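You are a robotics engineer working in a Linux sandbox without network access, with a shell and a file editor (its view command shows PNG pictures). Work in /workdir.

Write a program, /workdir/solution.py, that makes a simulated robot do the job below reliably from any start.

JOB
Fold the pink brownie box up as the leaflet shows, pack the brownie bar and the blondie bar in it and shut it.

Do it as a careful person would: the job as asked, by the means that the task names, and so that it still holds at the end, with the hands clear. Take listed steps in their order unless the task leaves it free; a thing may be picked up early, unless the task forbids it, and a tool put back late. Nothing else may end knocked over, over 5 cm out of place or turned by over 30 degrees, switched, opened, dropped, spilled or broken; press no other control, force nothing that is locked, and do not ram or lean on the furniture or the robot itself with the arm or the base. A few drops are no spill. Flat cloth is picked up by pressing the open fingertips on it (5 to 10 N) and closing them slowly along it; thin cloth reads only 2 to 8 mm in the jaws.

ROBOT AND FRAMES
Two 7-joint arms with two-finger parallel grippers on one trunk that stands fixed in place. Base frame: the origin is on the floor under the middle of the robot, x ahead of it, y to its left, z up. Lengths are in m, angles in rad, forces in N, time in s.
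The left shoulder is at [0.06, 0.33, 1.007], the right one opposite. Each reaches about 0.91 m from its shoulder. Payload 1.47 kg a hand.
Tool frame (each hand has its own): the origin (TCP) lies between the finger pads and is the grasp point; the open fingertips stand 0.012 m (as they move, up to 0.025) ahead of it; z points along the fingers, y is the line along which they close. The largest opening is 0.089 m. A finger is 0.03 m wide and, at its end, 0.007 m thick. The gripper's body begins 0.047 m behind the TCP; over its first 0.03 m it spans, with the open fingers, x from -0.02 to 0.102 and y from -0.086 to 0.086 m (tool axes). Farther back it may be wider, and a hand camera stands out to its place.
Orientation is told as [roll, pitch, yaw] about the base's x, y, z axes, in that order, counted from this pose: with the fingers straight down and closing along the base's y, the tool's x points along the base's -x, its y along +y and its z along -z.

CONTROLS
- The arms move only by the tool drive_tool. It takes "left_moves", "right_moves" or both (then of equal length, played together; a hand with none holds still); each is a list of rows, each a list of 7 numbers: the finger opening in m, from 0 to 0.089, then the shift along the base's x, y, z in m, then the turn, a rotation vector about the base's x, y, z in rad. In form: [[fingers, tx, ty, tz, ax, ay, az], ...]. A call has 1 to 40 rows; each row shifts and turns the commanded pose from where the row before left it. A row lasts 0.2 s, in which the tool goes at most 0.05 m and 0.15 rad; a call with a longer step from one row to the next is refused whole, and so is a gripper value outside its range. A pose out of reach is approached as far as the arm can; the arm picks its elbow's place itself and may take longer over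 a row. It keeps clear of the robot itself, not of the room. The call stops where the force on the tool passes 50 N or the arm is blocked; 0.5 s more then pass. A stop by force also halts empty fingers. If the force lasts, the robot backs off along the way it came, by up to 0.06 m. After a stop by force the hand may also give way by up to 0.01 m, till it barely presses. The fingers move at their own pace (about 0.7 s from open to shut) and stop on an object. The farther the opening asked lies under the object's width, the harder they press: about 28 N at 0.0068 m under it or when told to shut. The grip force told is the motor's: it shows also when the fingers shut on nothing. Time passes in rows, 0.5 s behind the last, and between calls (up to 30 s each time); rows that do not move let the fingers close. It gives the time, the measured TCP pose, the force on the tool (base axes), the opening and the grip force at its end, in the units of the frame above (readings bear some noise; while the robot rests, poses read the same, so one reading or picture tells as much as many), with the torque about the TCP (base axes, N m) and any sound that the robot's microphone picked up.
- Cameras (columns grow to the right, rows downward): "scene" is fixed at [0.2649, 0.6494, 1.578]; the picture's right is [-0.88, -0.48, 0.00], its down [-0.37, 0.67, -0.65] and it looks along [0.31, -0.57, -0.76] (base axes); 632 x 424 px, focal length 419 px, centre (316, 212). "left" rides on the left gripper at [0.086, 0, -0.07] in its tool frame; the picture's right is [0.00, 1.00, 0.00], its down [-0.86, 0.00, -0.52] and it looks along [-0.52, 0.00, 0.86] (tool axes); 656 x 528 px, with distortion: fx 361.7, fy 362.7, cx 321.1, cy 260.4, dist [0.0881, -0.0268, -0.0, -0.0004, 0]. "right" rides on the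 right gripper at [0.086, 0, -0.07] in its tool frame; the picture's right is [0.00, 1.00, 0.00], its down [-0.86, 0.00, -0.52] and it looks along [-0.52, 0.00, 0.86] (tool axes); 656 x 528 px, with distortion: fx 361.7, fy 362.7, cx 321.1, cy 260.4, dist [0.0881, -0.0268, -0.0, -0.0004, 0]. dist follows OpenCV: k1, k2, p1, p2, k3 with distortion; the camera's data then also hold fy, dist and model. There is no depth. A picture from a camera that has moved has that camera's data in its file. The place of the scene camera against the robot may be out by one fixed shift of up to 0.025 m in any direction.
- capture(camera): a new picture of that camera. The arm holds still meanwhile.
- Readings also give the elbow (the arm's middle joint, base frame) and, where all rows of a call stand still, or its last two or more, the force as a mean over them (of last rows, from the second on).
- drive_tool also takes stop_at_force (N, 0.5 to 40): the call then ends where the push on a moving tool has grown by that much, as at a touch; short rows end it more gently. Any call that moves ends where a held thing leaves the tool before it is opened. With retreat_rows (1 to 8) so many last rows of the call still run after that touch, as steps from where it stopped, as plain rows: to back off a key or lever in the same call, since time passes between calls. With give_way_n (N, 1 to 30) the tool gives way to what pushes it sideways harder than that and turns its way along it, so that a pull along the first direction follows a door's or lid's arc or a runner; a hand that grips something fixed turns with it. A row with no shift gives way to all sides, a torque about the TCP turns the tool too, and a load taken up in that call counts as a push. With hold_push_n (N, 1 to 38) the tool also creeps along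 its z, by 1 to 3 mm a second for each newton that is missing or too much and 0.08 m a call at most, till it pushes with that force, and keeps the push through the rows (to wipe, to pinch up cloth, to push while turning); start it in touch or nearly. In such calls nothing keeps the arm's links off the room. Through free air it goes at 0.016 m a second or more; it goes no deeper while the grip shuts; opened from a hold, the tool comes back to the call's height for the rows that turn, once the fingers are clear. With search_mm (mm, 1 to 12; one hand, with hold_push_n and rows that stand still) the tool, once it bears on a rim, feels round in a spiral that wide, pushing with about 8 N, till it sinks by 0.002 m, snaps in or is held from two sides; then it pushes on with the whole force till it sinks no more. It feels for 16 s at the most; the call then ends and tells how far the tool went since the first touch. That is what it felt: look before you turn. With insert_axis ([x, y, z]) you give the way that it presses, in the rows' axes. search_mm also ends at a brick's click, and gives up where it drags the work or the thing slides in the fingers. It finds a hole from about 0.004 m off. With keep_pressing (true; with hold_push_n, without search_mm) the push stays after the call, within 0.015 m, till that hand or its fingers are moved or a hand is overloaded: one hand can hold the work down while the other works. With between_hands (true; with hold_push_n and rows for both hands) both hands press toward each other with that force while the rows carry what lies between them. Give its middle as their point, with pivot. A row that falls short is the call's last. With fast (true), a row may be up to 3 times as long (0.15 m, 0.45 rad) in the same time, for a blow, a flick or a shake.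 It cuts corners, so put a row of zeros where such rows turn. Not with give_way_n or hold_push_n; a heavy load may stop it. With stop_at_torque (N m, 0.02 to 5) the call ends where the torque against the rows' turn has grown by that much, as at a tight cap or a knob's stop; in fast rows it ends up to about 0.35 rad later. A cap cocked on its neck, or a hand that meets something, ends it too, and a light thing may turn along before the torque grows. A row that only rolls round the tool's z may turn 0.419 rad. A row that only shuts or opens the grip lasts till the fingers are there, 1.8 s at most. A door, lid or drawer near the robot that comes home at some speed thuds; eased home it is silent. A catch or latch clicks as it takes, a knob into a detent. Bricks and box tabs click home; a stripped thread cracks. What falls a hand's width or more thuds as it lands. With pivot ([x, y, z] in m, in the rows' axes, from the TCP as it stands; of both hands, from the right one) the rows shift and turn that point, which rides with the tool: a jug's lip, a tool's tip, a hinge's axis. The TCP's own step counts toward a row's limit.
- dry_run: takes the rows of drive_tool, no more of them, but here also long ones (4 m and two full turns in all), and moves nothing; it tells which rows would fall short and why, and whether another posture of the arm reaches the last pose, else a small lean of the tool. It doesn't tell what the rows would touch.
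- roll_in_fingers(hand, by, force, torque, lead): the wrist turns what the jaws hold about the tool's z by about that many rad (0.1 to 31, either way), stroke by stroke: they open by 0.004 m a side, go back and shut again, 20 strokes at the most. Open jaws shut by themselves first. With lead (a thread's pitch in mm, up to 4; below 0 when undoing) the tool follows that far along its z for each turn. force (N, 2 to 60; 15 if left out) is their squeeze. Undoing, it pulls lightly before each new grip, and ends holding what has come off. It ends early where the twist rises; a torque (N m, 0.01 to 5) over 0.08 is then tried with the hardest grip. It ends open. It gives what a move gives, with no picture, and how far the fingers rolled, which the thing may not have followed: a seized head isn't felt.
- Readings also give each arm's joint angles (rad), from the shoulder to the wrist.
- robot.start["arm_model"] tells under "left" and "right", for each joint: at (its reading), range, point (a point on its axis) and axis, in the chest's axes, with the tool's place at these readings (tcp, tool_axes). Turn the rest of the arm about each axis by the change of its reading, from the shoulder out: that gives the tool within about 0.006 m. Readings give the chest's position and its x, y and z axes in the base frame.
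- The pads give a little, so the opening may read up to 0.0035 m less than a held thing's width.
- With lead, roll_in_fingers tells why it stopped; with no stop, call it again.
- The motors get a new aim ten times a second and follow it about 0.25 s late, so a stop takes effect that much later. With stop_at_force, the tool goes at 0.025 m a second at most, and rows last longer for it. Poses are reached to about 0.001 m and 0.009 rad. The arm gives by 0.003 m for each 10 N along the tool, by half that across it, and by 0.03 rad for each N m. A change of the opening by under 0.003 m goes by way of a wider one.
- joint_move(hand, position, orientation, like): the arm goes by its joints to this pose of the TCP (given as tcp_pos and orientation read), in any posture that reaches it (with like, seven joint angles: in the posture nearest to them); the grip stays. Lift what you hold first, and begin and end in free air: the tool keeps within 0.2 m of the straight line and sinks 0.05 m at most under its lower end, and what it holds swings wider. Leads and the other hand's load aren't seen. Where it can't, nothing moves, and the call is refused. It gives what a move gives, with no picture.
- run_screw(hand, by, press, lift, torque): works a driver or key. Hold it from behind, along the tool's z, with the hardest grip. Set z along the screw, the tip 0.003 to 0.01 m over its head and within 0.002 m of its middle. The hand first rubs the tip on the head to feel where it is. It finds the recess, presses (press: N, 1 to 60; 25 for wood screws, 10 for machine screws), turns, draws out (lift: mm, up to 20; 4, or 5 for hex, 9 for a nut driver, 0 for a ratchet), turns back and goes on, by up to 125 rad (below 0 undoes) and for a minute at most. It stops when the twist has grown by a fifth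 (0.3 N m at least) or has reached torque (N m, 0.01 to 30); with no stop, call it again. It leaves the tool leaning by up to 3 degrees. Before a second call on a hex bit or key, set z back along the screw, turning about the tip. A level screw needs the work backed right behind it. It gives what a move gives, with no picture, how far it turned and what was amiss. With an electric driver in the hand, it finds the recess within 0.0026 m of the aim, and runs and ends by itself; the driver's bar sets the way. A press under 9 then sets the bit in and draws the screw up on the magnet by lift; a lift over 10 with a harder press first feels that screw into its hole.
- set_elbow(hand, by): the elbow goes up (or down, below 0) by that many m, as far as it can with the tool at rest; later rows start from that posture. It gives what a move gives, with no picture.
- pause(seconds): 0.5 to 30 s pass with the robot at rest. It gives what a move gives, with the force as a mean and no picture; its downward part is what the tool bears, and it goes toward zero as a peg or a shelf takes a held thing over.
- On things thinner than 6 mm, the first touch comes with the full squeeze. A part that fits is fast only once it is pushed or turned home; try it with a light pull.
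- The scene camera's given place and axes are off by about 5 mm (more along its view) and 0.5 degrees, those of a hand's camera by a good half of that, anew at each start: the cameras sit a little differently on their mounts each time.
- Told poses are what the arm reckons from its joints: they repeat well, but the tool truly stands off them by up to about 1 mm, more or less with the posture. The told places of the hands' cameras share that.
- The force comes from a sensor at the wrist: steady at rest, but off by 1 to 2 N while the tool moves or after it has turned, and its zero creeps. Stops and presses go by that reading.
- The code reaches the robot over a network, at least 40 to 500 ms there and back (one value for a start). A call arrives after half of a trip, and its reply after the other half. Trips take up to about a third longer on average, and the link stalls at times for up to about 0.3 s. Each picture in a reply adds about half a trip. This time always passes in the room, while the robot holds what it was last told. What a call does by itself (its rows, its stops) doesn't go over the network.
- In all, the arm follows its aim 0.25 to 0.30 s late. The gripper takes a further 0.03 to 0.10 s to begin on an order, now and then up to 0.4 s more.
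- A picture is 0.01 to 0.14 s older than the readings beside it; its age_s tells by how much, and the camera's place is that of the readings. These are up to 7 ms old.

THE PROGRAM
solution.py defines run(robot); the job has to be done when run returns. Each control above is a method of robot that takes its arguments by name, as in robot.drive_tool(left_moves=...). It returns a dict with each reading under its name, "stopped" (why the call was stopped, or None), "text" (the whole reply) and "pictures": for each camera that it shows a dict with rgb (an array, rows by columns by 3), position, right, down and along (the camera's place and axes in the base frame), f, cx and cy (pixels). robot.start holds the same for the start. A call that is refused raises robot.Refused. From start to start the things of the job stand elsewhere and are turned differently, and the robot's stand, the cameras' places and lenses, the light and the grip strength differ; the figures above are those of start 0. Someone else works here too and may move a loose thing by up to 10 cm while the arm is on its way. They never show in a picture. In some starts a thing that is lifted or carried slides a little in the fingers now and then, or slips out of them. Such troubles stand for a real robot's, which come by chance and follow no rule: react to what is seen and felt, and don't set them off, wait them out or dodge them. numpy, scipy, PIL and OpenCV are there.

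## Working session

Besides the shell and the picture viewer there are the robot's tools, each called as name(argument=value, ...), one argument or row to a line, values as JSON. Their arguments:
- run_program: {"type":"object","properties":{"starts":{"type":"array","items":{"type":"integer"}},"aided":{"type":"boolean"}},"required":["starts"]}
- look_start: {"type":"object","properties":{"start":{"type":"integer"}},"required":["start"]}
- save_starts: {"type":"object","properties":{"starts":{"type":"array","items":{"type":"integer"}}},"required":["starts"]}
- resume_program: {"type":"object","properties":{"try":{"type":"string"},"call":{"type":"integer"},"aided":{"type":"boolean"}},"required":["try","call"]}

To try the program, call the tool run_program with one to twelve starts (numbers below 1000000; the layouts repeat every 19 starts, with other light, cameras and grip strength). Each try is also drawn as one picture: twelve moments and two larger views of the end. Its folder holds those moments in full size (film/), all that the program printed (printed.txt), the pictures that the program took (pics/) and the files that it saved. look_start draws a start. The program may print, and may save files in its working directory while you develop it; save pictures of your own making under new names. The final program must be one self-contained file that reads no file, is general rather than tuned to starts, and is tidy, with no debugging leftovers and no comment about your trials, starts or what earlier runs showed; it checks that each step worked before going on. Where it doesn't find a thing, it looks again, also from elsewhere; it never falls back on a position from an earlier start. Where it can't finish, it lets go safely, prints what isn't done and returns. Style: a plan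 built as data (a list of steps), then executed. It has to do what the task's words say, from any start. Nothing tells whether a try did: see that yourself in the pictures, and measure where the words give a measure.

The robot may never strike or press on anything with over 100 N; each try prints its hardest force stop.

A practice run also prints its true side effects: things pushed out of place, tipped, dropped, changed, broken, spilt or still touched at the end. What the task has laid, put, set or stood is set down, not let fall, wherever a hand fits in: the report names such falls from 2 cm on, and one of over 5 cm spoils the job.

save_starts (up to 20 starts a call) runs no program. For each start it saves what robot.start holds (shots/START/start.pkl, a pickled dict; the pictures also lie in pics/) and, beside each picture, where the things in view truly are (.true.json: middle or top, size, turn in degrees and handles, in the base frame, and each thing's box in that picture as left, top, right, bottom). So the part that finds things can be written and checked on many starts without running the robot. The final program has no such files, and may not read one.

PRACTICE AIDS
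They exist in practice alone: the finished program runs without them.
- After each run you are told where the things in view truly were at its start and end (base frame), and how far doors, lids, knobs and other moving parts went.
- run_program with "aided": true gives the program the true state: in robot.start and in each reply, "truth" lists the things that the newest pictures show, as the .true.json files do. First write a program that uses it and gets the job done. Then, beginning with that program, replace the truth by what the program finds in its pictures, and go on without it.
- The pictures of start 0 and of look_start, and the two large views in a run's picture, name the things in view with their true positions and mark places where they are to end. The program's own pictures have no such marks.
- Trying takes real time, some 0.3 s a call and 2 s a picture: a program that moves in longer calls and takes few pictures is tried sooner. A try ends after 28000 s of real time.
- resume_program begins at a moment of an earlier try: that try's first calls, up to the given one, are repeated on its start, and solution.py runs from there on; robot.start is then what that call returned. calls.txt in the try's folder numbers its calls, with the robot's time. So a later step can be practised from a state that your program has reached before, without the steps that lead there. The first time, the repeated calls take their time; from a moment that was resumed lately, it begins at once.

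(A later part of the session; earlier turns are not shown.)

```bash
cd /workdir && cat dev/parts/p1_motion.py
```

```text
import re
import numpy as np
import cv2
from dataclasses import dataclass, field, replace
from scipy.optimize import least_squares
from scipy.spatial.transform import Rotation

HANDS = ("left", "right")
X, Y, Z = np.eye(3)


class Trouble(Exception):
    """A step that did not work."""


def vec(*values):
    return np.array(values, float)


def turn(axis, degrees):
    return Rotation.from_rotvec(np.radians(degrees) * axis)


def cos(degrees):
    return np.cos(np.radians(degrees))


def sin(degrees):
    return np.sin(np.radians(degrees))


def lean(toward, degrees):
    """Tips an upright hand's body toward a level direction."""
    return turn(np.cross(Z, toward) / np.linalg.norm(toward), degrees)


@dataclass
class Frame:
    """A level frame: its origin in the base frame (mm) and its yaw (degrees)."""
    origin: np.ndarray
    yaw: float

    @property
    def rot(self):
        return turn(Z, self.yaw)

    def out(self, points):
        return self.origin + self.rot.apply(points)

    def into(self, points):
        return self.rot.inv().apply(points - self.origin)


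BASE = Frame(np.zeros(3), 0.0)


# ---------------------------------------------------------------- motion

@dataclass
class Pose:
    """A waypoint: the point midway between the fingertips (mm), the turn from fingers-down,
    the opening (mm), the force to exert there (N) and the longest step per row (mm)."""
    tip: np.ndarray
    rot: Rotation
    gap: float
    push: np.ndarray = field(default_factory=lambda: np.zeros(3))
    step: float = 35.0

    def moved(self, shift, **changes):
        return replace(self, tip=self.tip + shift, **{"push": np.zeros(3), "step": 35.0, **changes})

    def out_of(self, frame):
        return replace(self, tip=frame.out(self.tip), rot=frame.rot * self.rot, push=frame.rot.apply(self.push))

    def within(self, frame):
        back = frame.rot.inv()
        return replace(self, tip=frame.into(self.tip), rot=back * self.rot, push=back.apply(self.push))


def tip_length(gap):
    """How far the fingertips stand ahead of the TCP: the fingers swing on 55 mm links."""
    return np.sqrt(55.0 ** 2 - (gap / 2 - 8.95) ** 2) - 30.0


class Arm:
    """One arm: its kinematics, its springiness and the pose that it was last told."""
    JOINT_STIFFNESS = vec(1600, 1150, 800, 900, 1500, 650, 1500)
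    GIVE_ALONG, GIVE_ACROSS = 0.26, 0.19

    def __init__(self, name, start):
        model = start["arm_model"][name]
        chest, axes = vec(*start["chest position"]), np.array(start["chest axes"])
        self.name = name
        self.zero = np.array(model["at"])
        self.limits = np.array(model["range"])
        self.points = chest + np.array(model["point"]) @ axes
        self.axes = np.array(model["axis"]) @ axes
        self.axes /= np.linalg.norm(self.axes, axis=1)[:, None]
        self.tool_point = chest + np.array(model["tcp"]) @ axes
        self.tool_axes = (np.array(model["tool_axes"]) @ axes).T
        self.joints = self.zero
        self.adopt(start, float(np.clip(start[name + "_gripper_width"] * 1e3, 0, 88.9)))

    def adopt(self, reply, gap):
        """Takes the measured pose as the commanded one."""
        self.tcp = vec(*reply[self.name + "_tcp_pos"]) * 1e3
        self.rot = Rotation.from_euler("xyz", reply[self.name + "_orientation"])
        self.pose = Pose(self.tcp - self.rot.apply(Z) * tip_length(gap), self.rot, gap)

    def forward(self, joints):
        """The TCP (m), the tool's axes, the joints' points and the Jacobian."""
        rot, shift, points, axes = np.eye(3), np.zeros(3), [], []
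        turns = Rotation.from_rotvec(self.axes * (joints - self.zero)[:, None]).as_matrix()
        for point, axis, own in zip(self.points, self.axes, turns):
            points.append(rot @ point + shift)
            axes.append(rot @ axis)
            shift, rot = shift + rot @ (point - own @ point), rot @ own
        tcp, points, axes = rot @ self.tool_point + shift, np.array(points), np.array(axes)
        return tcp, rot @ self.tool_axes, points, np.vstack([np.cross(axes, tcp - points).T, axes.T])

    def links(self):
        """Points along the arm from the shoulder to the gripper's body (mm)."""
        tcp, axes, points, _ = self.forward(self.joints)
        chain = np.vstack([points, tcp - 0.1 * axes[:, 2]]) * 1e3
        return np.linspace(chain[:-1], chain[1:], 9).reshape(-1, 3)

    def compliance(self):
        """How far the tool gives under a force, in mm per N."""
        _, axes, _, jacobian = self.forward(self.joints)
        along = np.outer(axes[:, 2], axes[:, 2])
        return (1e3 * jacobian[:3] / self.JOINT_STIFFNESS @ jacobian[:3].T
                + self.GIVE_ALONG * along + self.GIVE_ACROSS * (np.eye(3) - along))

    def sample(self, waypoints):
        """Cuts the way through the waypoints into one pose per row."""
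        poses, last = [], self.pose
        for goal in waypoints:
            swing = (goal.rot * last.rot.inv()).as_rotvec()
            count = max(1, int(np.ceil(max(np.linalg.norm(goal.tip - last.tip) / goal.step,
                                           np.linalg.norm(goal.push - last.push) / 10,
                                           np.linalg.norm(swing) / 0.14, abs(goal.gap - last.gap) / 24))))
            for part in np.arange(1, count + 1) / count:
                poses.append(Pose(last.tip + part * (goal.tip - last.tip),
                                  Rotation.from_rotvec(part * swing) * last.rot,
                                  last.gap + part * (goal.gap - last.gap),
                                  last.push + part * (goal.push - last.push), goal.step + 1))
            last = goal
        return poses

    def rows(self, poses):
        """The rows for these poses; a push is made by aiming past the touch by the arm's give."""
        give, rows = self.compliance(), []
        for pose in poses:
            tcp = pose.tip + pose.rot.apply(Z) * tip_length(pose.gap) + give @ pose.push
            row = [pose.gap / 1e3, *(tcp - self.tcp) / 1e3, *(pose.rot * self.rot.inv()).as_rotvec()]
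            rows.append([float(value) for value in row])
            self.tcp, self.rot, self.pose = tcp, pose.rot, pose
        return rows


class Rig:
    """Both arms, driven through waypoints."""

    def __init__(self, robot):
        self.robot = robot
        self.reply = robot.start
        self.arms = {hand: Arm(hand, robot.start) for hand in HANDS}
        self.heard = ""
        self.carrying = False
        self.note(robot.start)

    def note(self, reply):
        self.reply = reply
        self.heard += reply["text"]
        for hand, arm in self.arms.items():
            arm.joints = vec(*reply[hand + "_joint angles"])

    def pose(self, hand, frame=BASE):
        return self.arms[hand].pose.within(frame)

    def force(self, hand, frame=BASE):
        return frame.rot.inv().apply(self.reply[hand + "_wrist_force"])

    def opening(self, hand):
        return self.reply[hand + "_gripper_width"] * 1e3

    def tip(self, hand, frame=BASE):
        """The measured point midway between the fingertips."""
        rot = Rotation.from_euler("xyz", self.reply[hand + "_orientation"])
        return frame.into(vec(*self.reply[hand + "_tcp_pos"]) * 1e3 - rot.apply(Z) * tip_length(self.opening(hand)))

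    def go(self, frame, **ways):
        """Moves each named hand through its waypoints, given in the frame; the other keeps its pose and push."""
        ways = {hand: [pose.out_of(frame) for pose in ways.get(hand, ())] for hand in HANDS}
        while any(ways.values()):
            tracks = {hand: arm.sample(ways[hand]) or [arm.pose] for hand, arm in self.arms.items()}
            total = max(map(len, tracks.values()))
            for track in tracks.values():
                track += [track[-1]] * (total - len(track))
            done = min(40, total)
            self.note(self.robot.drive_tool(**{hand + "_moves": self.arms[hand].rows(track[:done])
                                               for hand, track in tracks.items()}))
            stop = self.reply["stopped"] or ("a pose is out of reach" if "out of reach" in self.reply["text"] else "")
            if stop:
                for arm in self.arms.values():
                    arm.adopt(self.reply, arm.pose.gap)
                if "left the tool" not in stop or self.carrying:
                    raise Trouble(stop)
                row = re.search(r"row (\d+)", stop)
                done = min(int(row.group(1)) if row else done, total - 1)
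                for hand, arm in self.arms.items():
                    arm.adopt(self.reply, tracks[hand][done].gap)
            ways = {hand: track[done:] for hand, track in tracks.items()}

    def swing(self, hand, pose, like):
        """Goes by the joints to a pose in free air, in the posture nearest to the given one."""
        arm = self.arms[hand]
        tcp = pose.tip + pose.rot.apply(Z) * tip_length(arm.pose.gap)
        self.note(self.robot.joint_move(hand=hand, position=(tcp / 1e3).tolist(),
                                        orientation=pose.rot.as_euler("xyz").tolist(), like=list(like)))
        arm.adopt(self.reply, arm.pose.gap)
        if self.reply["stopped"]:
            raise Trouble(self.reply["stopped"])
        arm.tcp, arm.rot, arm.pose = tcp, pose.rot, replace(pose, gap=arm.pose.gap)
```

```bash
cd /workdir && cat dev/parts/p2_vision.py
```

```text
# ---------------------------------------------------------------- the things

CARD = 2.8
HALF = CARD / 2
BAR = vec(100, 46, 20)
SIDES = {-1: "near", 1: "far"}
ENDS = {-1: "front", 1: "back"}


@dataclass
class Part:
    """A panel of the flat blank. The box's frame is at the middle of its floor, with y toward the lid."""
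    parent: str
    hinge: np.ndarray
    outward: np.ndarray
    outline: list


def blank_parts():
    def mirrored(points):
        return [(-x, y) for x, y in reversed(points)]

    def whole(*half):
        return list(half) + mirrored(half)
    parts = {
        "floor": Part("", 0 * Y, Y, whole((76.3, -81.5), (76.3, 81.5))),
        "front wall": Part("floor", -81.5 * Y, -Y, whole((76.7, -129.4), (76.7, -81.5))),
        "wall top": Part("front wall", -129.4 * Y, -Y, whole((73.7, -136.2), (73.7, -129.4))),
        "inner wall": Part("wall top", -136.2 * Y, -Y, whole((24, -181.8), (27, -184.8), (56.8, -184.8), (59.8, -181.8),
                                                             (70.7, -181.8), (73.7, -136.2))),
        "back wall": Part("floor", 81.5 * Y, Y, whole((75, 81.5), (75, 129.6))),
        "lid": Part("back wall", 129.6 * Y, Y, whole((72, 129.6), (72, 282.8))),
        "flap": Part("lid", 282.3 * Y, Y, whole((67.4, 282.8), (55.2, 322.9))),
    }
    for side, name in SIDES.items():
        placed = list if side > 0 else mirrored
        parts[name + " side"] = Part("floor", 76.3 * side * X, side * X,
                                     placed([(76.3, -78), (124.3, -78), (124.3, 78), (76.3, 78)]))
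        parts[name + " front ear"] = Part(name + " side", -78 * Y, -Y,
                                          placed([(79.5, -137.5), (112.4, -137.5), (122.4, -117.5), (122.4, -78), (79.5, -78)]))
        parts[name + " back ear"] = Part(name + " side", 78 * Y, Y,
                                         placed([(79.5, 78), (122.4, 78), (122.4, 114.2), (112.4, 134.2), (79.5, 134.2)]))
        parts[name + " wing"] = Part("lid", 71.8 * side * X, side * X,
                                     placed([(72, 132.3), (92, 147.3), (104.3, 165), (112, 180.3), (112, 260.8), (72, 276.8)]))
    return parts


class Thing:
    """Flat faces of one colour. The state holds the place (mm), the turn and the hinge angles (degrees)."""

    def __init__(self, name, parts, faces):
        self.name, self.parts = name, parts
        self.state = dict.fromkeys(["x", "y", "z", "yaw", "pitch", "roll", *parts], 0.0)
        self.faces, points, owners = [], [], []
        for part, corners in faces:
            first = len(points)
            for start, end in zip(corners, np.roll(corners, -1, axis=0)):
                points += list(np.linspace(start, end, int(np.linalg.norm(end - start) / 6) + 1, endpoint=False))
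            self.faces.append(np.arange(first, len(points)))
            owners += [list(parts).index(part)] * (len(points) - first)
        self.flat, self.owners = np.array(points), np.array(owners)
        self.following = np.concatenate([np.roll(face, -1) for face in self.faces])

    @property
    def frame(self):
        return Frame(vec(*(self.state[axis] for axis in "xyz")), self.state["yaw"])

    def points(self, **changes):
        """The points round all faces, in the base frame."""
        state = {**self.state, **changes}
        attitude = Rotation.from_euler("xyz", [state["roll"], state["pitch"], state["yaw"]], degrees=True)
        placed = {"": (attitude.as_matrix(), vec(*(state[axis] for axis in "xyz")))}
        for name, part in self.parts.items():
            (rot, shift), hinge = placed[part.parent], part.hinge + HALF * Z
            own = cv2.Rodrigues(np.radians(state[name]) * vec(part.outward[1], -part.outward[0], 0))[0]
            placed[name] = rot @ own, shift + rot @ (hinge - own @ hinge)
        rots, shifts = (np.array(column)[self.owners] for column in zip(*(placed[name] for name in self.parts)))
        return np.einsum("nij,nj->ni", rots, self.flat) + shifts


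def layer(outline, height):
    return np.array([(x, y, height) for x, y in outline], float)


def make_box():
    parts = blank_parts()
    return Thing("box", parts, [(name, face) for name, part in parts.items()
                                for face in (layer(part.outline, CARD), layer(part.outline, 0)[::-1])])


def make_bar(name):
    outline = np.array([(1, -1), (1, 1), (-1, 1), (-1, -1)]) * BAR[:2] / 2
    top, foot = layer(outline, BAR[2] / 2), layer(outline, -BAR[2] / 2)
    faces = [top, foot[::-1]] + [np.array([foot[k - 1], foot[k], top[k], top[k - 1]]) for k in range(4)]
    return Thing(name, {"body": Part("", 0 * Y, Y, list(outline))}, [("body", face) for face in faces])


# ---------------------------------------------------------------- seeing

def ramp(values, low, high):
    return np.clip((values - low) / (high - low), 0, 1)


def sample(image, pixels):
    pixels = np.clip(pixels, -99, 9999).astype(np.float32)
    return cv2.remap(image, pixels[..., 0], pixels[..., 1], cv2.INTER_LINEAR)


def fill(shape, polygons):
    mask = np.zeros(shape, np.float32)
    for polygon in polygons:
        if len(polygon) > 2:
            cv2.fillPoly(mask, [np.round(np.clip(polygon, -2e4, 2e4) * 8).astype(np.int32)], 1.0, shift=3)
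    return mask


@dataclass
class Camera:
    """What is learnt of a camera: how it sits on its mount (mm, degrees) and its colour cast."""
    mount: np.ndarray = field(default_factory=lambda: np.zeros(6))
    white: np.ndarray = None


class View:
    """One picture, with the places of the arms' links that may hide things in it."""
    NEAREST = 15.0
    LINK_RADIUS = 62.0

    def __init__(self, camera, picture, links):
        self.camera, self.links = camera, links
        self.position = vec(*picture["position"]) * 1e3
        self.axes = np.array([picture["right"], picture["down"], picture["along"]], float)
        self.focal = vec(picture["f"], picture.get("fy", picture["f"]))
        self.centre = vec(picture["cx"], picture["cy"])
        self.distortion = vec(*picture.get("dist", (0, 0)))
        rgb = cv2.GaussianBlur(np.asarray(picture["rgb"], np.float32), (0, 0), 0.8)
        if camera.white is None:
            grey = rgb[np.ptp(rgb, axis=2) < 0.25 * rgb.max(axis=2)]
            camera.white = np.median(grey[grey[:, 1] >= np.percentile(grey[:, 1], 60)], axis=0)
        rgb /= camera.white
        self.red, green, blue = cv2.split(rgb / np.float32(np.percentile(rgb[::4, ::4, 0], 85)))
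        self.shape, self.colours = self.red.shape, (self.red, green, blue)
        self.cache = {}

    def project(self, points):
        """The pixels of the points, and the mm that a pixel spans at each."""
        local = (points - self.position) @ self.axes.T - self.camera.mount[:3]
        local = local @ cv2.Rodrigues(np.radians(self.camera.mount[3:]))[0]
        flat = local[..., :2] / np.maximum(local[..., 2:], 1.0)
        square = np.minimum(np.sum(flat ** 2, axis=-1, keepdims=True), 1.7)
        stretch = 1 + square * (self.distortion[0] + square * self.distortion[1])
        return self.centre + self.focal * flat * stretch, local[..., 2] / self.focal[0]

    def maps(self, name):
        """For the thing of that name: a picture in which its edges stand out, and the evidence,
        which is 1 on its colour, -1 where something else is plainly seen and 0 where it may be hidden."""
        if name not in self.cache:
            red, green, blue = self.colours
            total = red + green + blue + 0.02
            magenta, warmth = (red + blue - 2 * green) / total, (red - blue) / total
            if name == "box":
                contrast, like = 2 * red + blue - 3 * green, ramp(magenta, 0.05, 0.1) * ramp(red, 0.28, 0.38)
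            elif name == "blondie":
                contrast, like = green - blue, ramp(warmth, 0.14, 0.22) * ramp(magenta, 0.07, 0.03) * ramp(red, 0.3, 0.5)
            else:
                contrast = -red
                like = (ramp((red - green) / total, 0.04, 0.065) * ramp(magenta, 0.1, 0.07)
                        * ramp((green - blue) / total, 0.11, 0.08) * ramp(red, 0.85, 0.7))
            if name != "box":
                like = cv2.morphologyEx(cv2.medianBlur(like, 3), cv2.MORPH_CLOSE, np.ones((5, 5)))
            plain = ramp(red, 0.35, 0.5)
            for pixel, scale in zip(*self.project(self.links)):
                if scale * self.focal[0] > self.LINK_RADIUS:
                    cv2.circle(plain, tuple(int(value) for value in pixel), int(self.LINK_RADIUS / scale), 0.0, -1)
            self.cache[name] = contrast, like - (1 - like) * plain
        return self.cache[name]

    def silhouette(self, thing, points):
        """The mask of the thing's faces that look toward the camera, and those faces."""
        pixels, scale = self.project(points)
        turning = np.sum(np.cross(points - self.position, points[thing.following] - self.position)
                         * (points[np.concatenate([face * 0 + face[0] for face in thing.faces])] - self.position), axis=1)
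        faces = [face[scale[face] * self.focal[0] > self.NEAREST] for face in thing.faces if turning[face].sum() < 0]
        return fill(self.shape, [pixels[face] for face in faces]), faces

    def agreement(self, thing, **changes):
        """The evidence that the thing covers in this state, in square mm."""
        scale = (self.position[2] - thing.state["z"]) / max(-self.axes[2, 2], 0.5) / self.focal[0]
        return np.sum(self.silhouette(thing, thing.points(**changes))[0] * self.maps(thing.name)[1]) * scale ** 2

    def edges(self, thing, reach):
        """Seeks the thing's outline within reach (mm). Gives a function for how far the outline is off
        the edges found (mm), their weights, and the number of places where an edge should have been seen."""
        points, (contrast, evidence) = thing.points(), self.maps(thing.name)
        mask, faces = self.silhouette(thing, points)
        pixels, scale = self.project(points)
        chosen = np.concatenate(faces + [[0]])
        along = pixels[thing.following[chosen]] - pixels[chosen]
        middle, scale = pixels[chosen] + along / 2, np.maximum(scale[chosen], 0.05)
        normal = along[:, ::-1] * (-1, 1) / (np.linalg.norm(along, axis=1, keepdims=True) + 1e-9)

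        def across(image, offsets):
            return sample(image, middle[:, None] + offsets[..., None] * normal[:, None])
        beside = np.maximum(2.5, 2.5 / scale)[:, None] * vec(-1, 1, 2)
        outline = np.all(np.abs(across(mask + 1, beside) - (2, 1, 1)) < 0.2, axis=1)
        offsets = np.maximum(0.6, reach / scale / 20)[:, None] * np.arange(-25, 26)
        like, level = np.maximum(across(evidence, offsets), 0), across(contrast, offsets)
        fall = np.maximum(level[:, 4:-6] - level[:, 6:-4], 0)
        offsets, step = offsets[:, 5:-5], like[:, :-10] - like[:, 10:]
        merit = fall * (step > 0.5) * np.maximum(0, 1 - (offsets / (1 + 1.2 * reach / scale[:, None])) ** 2)
        peak = fall ** 2 * (np.abs(np.arange(41) - merit.argmax(axis=1)[:, None]) <= 3) + 1e-12
        found = middle + normal * (np.sum(peak * offsets, axis=1) / peak.sum(axis=1))[:, None]
        hit = outline & (merit.max(axis=1) > 0)
        due = hit | outline & np.all(np.abs(across(evidence, beside * 1.5)) > 0.6, axis=1)

        def misses(now):
            places = self.project((now[chosen[hit]] + now[thing.following[chosen[hit]]]) / 2)[0]
            return np.sum((places - found[hit]) * normal[hit], axis=1) * scale[hit]
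        misses.debug = chosen[hit], found[hit], middle[due & ~hit]
        return misses, 1 / (4 + 2 * scale[hit] ** 2), due.sum()


def fit(thing, views, spreads, reaches, cameras=()):
    """Lays the thing's outline on the edges in the views, by changing the parts of its state named in spreads
    and the mounts of the cameras (each given with its spread in mm). Gives for each view the number of places
    where outline and edge meet and the number where they should."""
    free = [(thing.state, key, spread) for key, spread in spreads.items()]
    free += [(camera.mount, k, spread if k < 3 else 0.7) for camera, spread in cameras for k in range(6)]
    gone = np.zeros(len(free))
    for reach in reaches:
        finders, weights, due = zip(*(view.edges(thing, reach) for view in views))

        def misses():
            points = thing.points()
            return np.concatenate([finder(points) for finder in finders])
        base, slopes, step = misses(), [], np.zeros(len(free))
        for values, key, spread in free:
            values[key] += 0.01 * spread
            slopes.append((misses() - base) / 0.01)
            values[key] -= 0.01 * spread
        slopes = np.array(slopes)
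        for width in reach * vec(2, 1, 0.7, 0.5, 0.5, 0.5):
            weighted = slopes * np.concatenate(weights) / (1 + ((base + step @ slopes) / width) ** 2) ** 2
            step = -np.linalg.solve(weighted @ slopes.T + np.eye(len(free)), weighted @ base + gone)
        gone += step
        for (values, key, spread), change in zip(free, step):
            values[key] += change * spread
    return np.array([np.sum(np.abs(finder(thing.points())) < 2.5) for finder in finders]), np.array(due)


def ground(centre, span, cell):
    """A level grid round the centre; its columns run along x and its rows along y."""
    steps = np.arange(-(span // cell), span // cell + 1) * cell
    return centre + steps[None, :, None] * X + steps[:, None, None] * Y


def search(thing, views, span, turns, cell=4.0):
    """Tries every place within the span and every one of the turns. Gives the best score,
    which is about 1 for each view with the whole thing in it, and that state."""
    origin, best = thing.frame.origin, (-np.inf, None)
    size = int((np.linalg.norm(thing.points() - origin, axis=1).max() + 30) // cell)
    places = ground(origin, span, cell)
    plane = ground(origin, span + size * cell, cell)
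    floors = [sample(view.maps(thing.name)[1], view.project(plane)[0]) for view in views]
    for by in turns:
        points = thing.points(yaw=thing.state["yaw"] + by)
        score = -0.02 * np.tanh(np.linalg.norm(places - origin, axis=2) / 10 + abs(by) / 3)
        for view, floor in zip(views, floors):
            rays = points - view.position
            cast = view.position + rays * (origin[2] - view.position[2]) / np.minimum(rays[:, 2:], -5)
            inside = fill((2 * size + 1,) * 2, [(cast[face] - origin)[:, :2] / cell + size for face in thing.faces])
            ring = cv2.dilate(inside, np.ones((7, 7))) - inside
            template = 0.6 * inside / (inside.sum() + 1) - 0.4 * ring / (ring.sum() + 1)
            score += cv2.matchTemplate(floor, template.astype(np.float32), cv2.TM_CCORR)
        if score.max() > best[0]:
            x, y, z = places.reshape(-1, 3)[score.argmax()]
            best = score.max(), {"x": x, "y": y, "z": z, "yaw": thing.state["yaw"] + by}
    return best


def find_blank(box, view):
    """Places the flat blank from one view. The size at which it appears tells the table's height."""
    count, _, stats, middles = cv2.connectedComponentsWithStats((view.maps(box.name)[1] > 0.5).astype(np.uint8))
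    if count < 2:
        return 0.0
    ray = np.append((middles[1 + stats[1:, cv2.CC_STAT_AREA].argmax()] - view.centre) / view.focal, 1) @ view.axes
    trials = []
    for height in range(600, 960, 30):
        box.state.update(zip("xyz", view.position + ray * (height - view.position[2]) / min(ray[2], -0.1)), yaw=0.0)
        trials.append(search(box, [view], 200, range(-180, 180, 6), 8.0))
    score, state = max(trials, key=lambda trial: trial[0])
    box.state.update(state)
    fit(box, [view], {"x": 50, "y": 50, "z": 50, "yaw": 10}, (25, 15, 8, 4))
    return score


def calibrate(box, views, spreads):
    """Learns how a camera sits from its views of the flat blank; with spreads, the blank's place as well."""
    camera = views[0].camera
    if not spreads:
        seen = search(box, views, 70, [0])[1]
        camera.mount[:3] += views[0].axes @ (box.frame.origin - vec(*(seen[axis] for axis in "xyz")))
    met, due = fit(box, views, spreads, (25, 15, 8, 5, 3, 3), [(camera, 5 if spreads else 15)])
    if np.any(met < 0.7 * due) or met.sum() < 50:
        raise Trouble("the pictures of the blank do not agree")


def track(box, views, expected):
    """Updates the box's place and angles; the parts named are expected at the given new angles."""
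    box.state.update(expected)
    box.state.update(search(box, views, 120, range(-24, 25, 4))[1])
    spreads = {part: 8 if part in expected else 3 if box.state[part] > 10 else 0.5 for part in list(box.parts)[1:]}
    return fit(box, views, {"x": 3, "y": 3, "yaw": 1.5, **spreads}, (8, 5, 3, 3))


def find_bar(bar, views, span):
    """Seeks a bar within the span of where it was thought to be; tells whether it was found."""
    before = dict(bar.state)
    score, state = search(bar, views, span, range(-90, 90, 15))
    bar.state.update(state)
    met, due = fit(bar, views, {"x": 10, "y": 10, "yaw": 10}, (8, 5, 3))
    if score > 0.45 and met.sum() > max(25, 0.4 * due.sum()):
        return True
    bar.state = before
    return False


def find_table_edge(box, views):
    """The x at which the dark floor gives way to the table."""
    plane = ground(box.frame.origin, 320, 2.0)[40:-40:4, :150]
    seen = np.max([sample(view.red, view.project(plane)[0]) for view in views], axis=0)
    rise = np.mean((seen[:, 4:] - seen[:, :-4]) * (seen[:, :-4] > 0.05) * (np.roll(seen, 3, axis=1)[:, :-4] > 0), axis=0)
    return plane[0, rise.argmax() + 2 if rise.max() > 0.08 else 0, 0]


def find_leaflet(box, views):
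    """The least x of the leaflet's pink drawings, as seen against the table."""
    plane, least = ground(box.frame.origin + 280 * X, 280, 2.0), np.inf
    for view in views:
        blank = cv2.dilate(view.silhouette(box, box.points())[0], np.ones((15, 15)))
        marks = cv2.erode(view.maps(box.name)[1] * (1 - blank) * (view.red > 0.5), np.ones((4, 4)))
        least = np.min(plane[sample(marks, view.project(plane)[0]) > 0.9, 0], initial=least)
    return least
```

```bash
cd /workdir && cat dev/parts/p3_fold.py; cat dev/parts/dbg.py; cat dev/main.py; cat dev/mk.py
```

```text
# ---------------------------------------------------------------- folding

ACROSS = turn(Z, 270)
ALONG = turn(Z, 180)
UPRIGHT = Rotation.identity()
OTHER = {"left": "right", "right": "left"}


@dataclass
class Panel:
    hinge: np.ndarray
    inward: np.ndarray
    length: float
    wrist: Rotation
    gap: float = 30.0
    lead: float = 15.0

    def radial(self, angle):
        return -self.inward * cos(angle) + Z * sin(angle)

    def tangent(self, angle):
        return self.inward * sin(angle) + Z * cos(angle)

    def pad(self, angle, beyond, drop, tilt, squeeze, lift):
        """The pose with the outer pad against the free edge, its tip dropped below that edge."""
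        tilted = lean(-self.inward, tilt)
        edge = self.hinge + HALF * Z + (self.length + beyond) * self.radial(angle) - HALF * self.tangent(angle)
        corner = edge - drop * self.radial(max(angle, 90 - tilt))
        return Pose(corner + tilted.apply(self.inward) * self.lead, tilted * self.wrist, self.gap,
                    lift * self.tangent(angle) - squeeze * self.radial(angle))

    def stroke(self, stations):
        """One pose per row through the stations, each given as the arguments of pad."""
        stations, poses = np.array(stations, float), [self.pad(*stations[0])]
        for last, goal in zip(stations, stations[1:]):
            count = max(1, int(np.ceil(np.max(np.abs(goal - last) / vec(6, 5, 5, 6, 7, 7)))))
            poses += [self.pad(*station) for station in np.linspace(last, goal, count + 1)[1:]]
        return poses


def touch_edge(squeeze):
    return [(0, 9, -6, 8, 0, 0), (0, 9, -1, 8, 0, 0), (0, 5, 0, 8, 0, -3), (0, 0, 0, 8, 2, -3),
            (0, -2, 0, 8, squeeze, -3), (0, -2, 0, 8, squeeze, -3), (0, -2, 0, 8, squeeze, 0)]


def rolling_pose(wall, bend, radius):
    """The inner fingertip on the inner wall, for a front wall at this angle with this bend over its top."""
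    def along(angle):
        return vec(0, -cos(angle), sin(angle))
    tilt = np.interp(bend, (90, 160), (20, 0))
    tilted, outward = lean(-Y, tilt), along(wall + bend - 90)
    stand_off = HALF - np.min(tilted.apply([[0, 0, 0], [0, 4, 0], [0, 7, 1.5]]) @ outward)
    corner = (vec(0, -81.5, HALF) + 48 * along(wall) + 7 * along(wall + min(0.8 * bend, 70))
              + radius * along(wall + bend) + stand_off * outward)
    gap = 56.0 if bend < 95 else (corner[1] + 83.5) / cos(tilt)
    return Pose(corner - tilted.apply(Y) * gap / 2, tilted, gap)


def pinching_pose(y, z, tilt, told=None, press=0.0):
    """The inner fingertip at this place by the inner wall's foot, the outer finger behind the front wall."""
    tilted, gap = lean(Y, tilt), (y + 83 + 38 * sin(tilt)) / cos(tilt)
    return Pose(vec(0, y, z) - tilted.apply(Y) * gap / 2, tilted, gap if told is None else told, -press * Z)


def on_lid(angle, pose):
    """Carries a pose, given from the shut lid's hinge, along with the lid; it is shut at 180 degrees."""
    swing = turn(X, angle - 180)
    return replace(pose, tip=vec(0, 81.5, HALF + 48) + swing.apply(pose.tip), rot=swing * pose.rot)


def cupping_pose(angle, x, force=0, pitch=30):
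    """The open left hand with one fingertip on the lid's outside and the other against the far wing."""
    rot = turn(Y, 16) * turn(X, pitch)
    return on_lid(angle, Pose(vec(x, -120, -19.5) + rot.apply([-38, 15, 0]), rot * ACROSS, 76, -force * X, 20))


def poking_pose(angle, x, force=0):
    """The shut right hand against the near wing."""
    rot = turn(Y, -16) * turn(X, 45)
    return on_lid(angle, Pose(vec(-x, -110, -19.5) - rot.apply(15 * X), rot, 0, force * X, 20))


def resting_pose(x, y, rot):
    """The shut fingertips on card that lies flat."""
    return Pose(vec(x, y, CARD - 0.5 + np.abs(rot.inv().apply(Z)) @ vec(15, 4, 0)), rot, 0.0)


def pressing(spot, force):
    return [spot.moved(8 * Z), spot.moved(Z, step=4), replace(spot, push=-force * Z)]


def apart(first, second):
    """How far the box's rim travels between two of its frames (mm)."""
    return np.linalg.norm(first.origin - second.origin) + 3 * abs(first.yaw - second.yaw)


def carried(pose, start, goal, share=1.0):
    """The way of a pose that is fixed to the box while the box slides from one frame to the other."""
    return [pose.out_of(Frame(start.origin + part * (goal.origin - start.origin), start.yaw + part * (goal.yaw - start.yaw)))
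            for part in np.linspace(0, share, int(apart(start, goal) / 9) + 2)[1:]]


np.set_printoptions(precision=1,suppress=True,linewidth=200)
import sys,pickle
SH={'left side':'LS','right side':'RS','left front ear':'LFE','right front ear':'RFE','left back ear':'LBE','right back ear':'RBE','front wall':'FW','wall top':'WT','inner wall':'IW','back wall':'BW','lid':'LID','left lid wing':'LW','right lid wing':'RW','lid flap':'FL'}
def LOG(*a): print(*a,file=open('log.txt','a'))
def truth(rig): return {t['name']:t for t in rig.reply.get('truth',[])}
def true_frame(rig):
    T=truth(rig); b=T.get('pink brownie box')
    if b is None: return None
    M={'left side':(-76.2,0.4),'right side':(76.2,0.4),'front wall':(0,-81.5),'back wall':(0,81.5)}
    P=[(M[k],T['pink brownie box '+k]['pivot'][:2]) for k in M if 'pink brownie box '+k in T]+[((0,0),b['centre'][:2])]
    a=np.array([complex(*p[0]) for p in P]); c=np.array([complex(*p[1]) for p in P])*1e3
    y=np.degrees(np.angle(np.sum((c-c.mean())*np.conj(a-a.mean())))) if len(P)>2 else b['yaw']
    y=np.clip(y,b['yaw']-.5,b['yaw']+.5); o=c.mean()-a.mean()*np.exp(1j*np.radians(y))
    return Frame(vec(o.real,o.imag,783.8),float(y))
_seen={}; _job=[]; _calls=[0]; _pics={}
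def jobstate(j):
    fl=lambda d:{k:float(v) for k,v in d.items()}
    return dict(box=fl(j.box.state),bars={n:fl(b.state) for n,b in j.bars.items()},cams={n:(c.mount.tolist(),None if c.white is None else c.white.tolist()) for n,c in j.cameras.items()},
      place=j.place and (j.place.origin.tolist(),float(j.place.yaw)),rest={k:(v.item() if hasattr(v,'item') else v) for k,v in vars(j).items() if k not in('rig','box','bars','cameras','place')})
def logstate(rig,hands,tag):
    frame=_job[0].box.frame
    T=truth(rig); o=f"{rig.reply['t']:.0f} #{_calls[0]} {tag} "+' '.join(f"{h[0]}{rig.tip(h,frame)}g{rig.opening(h):.0f} F{rig.force(h,frame).round()}" for h in hands)
    for h in HANDS:
        if h not in hands and rig.arms[h].pose.push.any(): o+=f" {h[0]}F{rig.force(h,frame).round()}"
        if rig.reply[h+'_elbow'][2]<1.02: o+=f" ELBOW{h[0]}{rig.reply[h+'_elbow'][2]}"
    f=true_frame(rig)
    if f and T['pink brownie box']['tilt']>1: o+=f" tilt{T['pink brownie box']['tilt']}"
    if f and 'pink brownie box back wall' not in T and 'pink brownie box lid' in T:
        t=T['pink brownie box lid']; c=f.into(vec(*t['centre'])*1e3); a=np.radians(t['now'])
        T['pink brownie box back wall']={'now':float(np.degrees(np.arctan2(c[2]-1.4,c[1]-81.5)-np.arctan2(76.5*np.sin(a),48+76.5*np.cos(a))))}
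    for k,v in SH.items():
        t=T.get('pink brownie box '+k)
        if t and abs(t['now']-_seen.get(v,0))>1.5: _seen[v]=t['now']; o+=f" {v}={t['now']:.0f}"
    LOG(re.sub(r'\.(?=[ \]])|(?<=[ \[]) +| +(?=\])','',o),*[l[:150] for l in rig.reply['text'].split('\n') if not l.startswith(('t:','left_','right_','left joints','right joints','chest','truth'))])
    open('joints.txt','a').write(repr({**{k:v for k,v in rig.reply.items() if k not in('text','pictures','arm_model')},'tag':tag,'call':_calls[0],'job':jobstate(_job[0]),'cmd':{h:(a.tcp.tolist(),a.rot.as_rotvec().tolist(),a.pose.tip.tolist(),float(a.pose.gap),a.pose.push.tolist()) for h,a in rig.arms.items()}})+'\n')
_go=Rig.go
def _logged(self,frame,**ways):
    f=sys._getframe(1)
    if f.f_code.co_name=='go': f=f.f_back
    try: _go(self,frame,**ways)
    finally: logstate(self,[h for h in HANDS if h in ways],f.f_code.co_name)
Rig.go=_logged
_views=Job.views
def _saved(self,*names):
    _pics.clear(); v=_views(self,*names); f=true_frame(self.rig)
    open('looks.txt','a').write(repr(dict(call=_calls[0],tag=sys._getframe(1).f_code.co_name,pics=dict(_pics),q={h:a.joints.tolist() for h,a in self.rig.arms.items()},job=jobstate(self),expected=sys._getframe(1).f_locals.get('expected'),
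       true=f and [*f.origin.tolist(),f.yaw],angles=dict(_seen),bars={k:t for k,t in truth(self.rig).items() if k.endswith(' bar')}))+'\n'); return v
Job.views=_saved
def poserr():
    j=_job[0]; f=true_frame(j.rig); g=j.box.frame
    return f"at{g.origin}{g.yaw:.1f}"+(f" ERR{f.into(g.origin)}{g.yaw-f.yaw:.1f}" if f else '')
_track=track
def track(box,views,expected,*a,**k):
    r=_track(box,views,expected,*a,**k); LOG('  SEE',poserr(),{k:round(box.state[k]) for k in expected},r); return r
_find_bar=find_bar
def find_bar(bar,*a):
    r=_find_bar(bar,*a); t=truth(_job[0].rig).get(bar.name+' bar')
    LOG('  BAR',bar.name,r,bar.frame.origin,round(bar.frame.yaw),t and f"ERR{bar.frame.origin-vec(*t['centre'])*1e3}{(bar.frame.yaw-t['yaw']+90)%180-90:.0f} tilt{t['tilt']}"); return r
class Counted:
    def __init__(s,r): s._r=r; s.start=dict(r.start); s.Refused=r.Refused
    def __getattr__(s,k):
        def f(**kw):
            _calls[0]+=1
            if k=='capture': _pics[kw['camera']]=_calls[0]
            return getattr(s._r,k)(**kw)
        return f
def make(robot):
    robot=Counted(robot)
    if RESUME: robot.start.setdefault('arm_model',RESUME['arm_model']); _calls[0]=RESUME['call']
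    job=Job(robot); _job.append(job)
    if RESUME:
        for h,a in job.rig.arms.items():
            c=RESUME['cmd'][h]; a.tcp=vec(*c[0]); a.rot=Rotation.from_rotvec(c[1]); a.pose=Pose(vec(*c[2]),a.rot,c[3],vec(*c[4]))
        s=RESUME['job']; job.box.state=s['box']; vars(job).update(s['rest']); job.place=s['place'] and Frame(vec(*s['place'][0]),s['place'][1])
        for n in job.bars: job.bars[n].state=s['bars'][n]
        job.cameras={n:Camera(vec(*m),np.float32(w)) for n,(m,w) in s['cams'].items()}
    return job
def play(job,steps):
    for step in steps:
        LOG('STEP',PLAN.index(step),step.title); carry_out(job,step)
        if step is PLAN[0]: LOG('  SURVEY',poserr(),'edge',round(job.table_edge),'leaflet',round(min(job.leaflet,9999)),*[c.mount for c in job.cameras.values()])
_t2=track
def track(box,views,expected):
    _t2(box,views,expected); f=true_frame(_job[0].rig)
    if f and apart(f,box.frame)>5.5: LOG('  USED TRUTH'); box.state.update(x=f.origin[0],y=f.origin[1],yaw=f.yaw)
def run(robot):
    job=make(robot); left=3
    for step in PLAN:
        while True:
            try: play(job,[step]); break
            except Trouble as t:
                LOG('TROUBLE',t); left-=1; job.rig.carrying=False; job.park(); track(job.box,job.views(),{})
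                if left<0 or step.skill is Job.lock_front: return
                job.bring()
# usage: mk.py main.py [try call]  -> solution.py (debug build; with resume state)
import sys,glob,pickle,re
s=''.join(open(f).read() for f in sorted(glob.glob('/workdir/dev/parts/p[0-8]*.py')))+open('/workdir/dev/parts/dbg.py').read()
R=None
if len(sys.argv)>2:
    d=glob.glob(f'/workdir/runs/{sys.argv[2]}*')[0]
    R=[x for x in map(eval,open(d+'/joints.txt')) if x['call']==int(sys.argv[3])][-1]
    R={k:R[k] for k in('cmd','job','call')}
    R['arm_model']=pickle.load(open('/workdir/shots/%d/start.pkl'%(int(d.split('start')[-1])%19),'rb'))['arm_model']
open('/workdir/solution.py','w').write(s+f'RESUME={R!r}\n'+open(sys.argv[1]).read())
```

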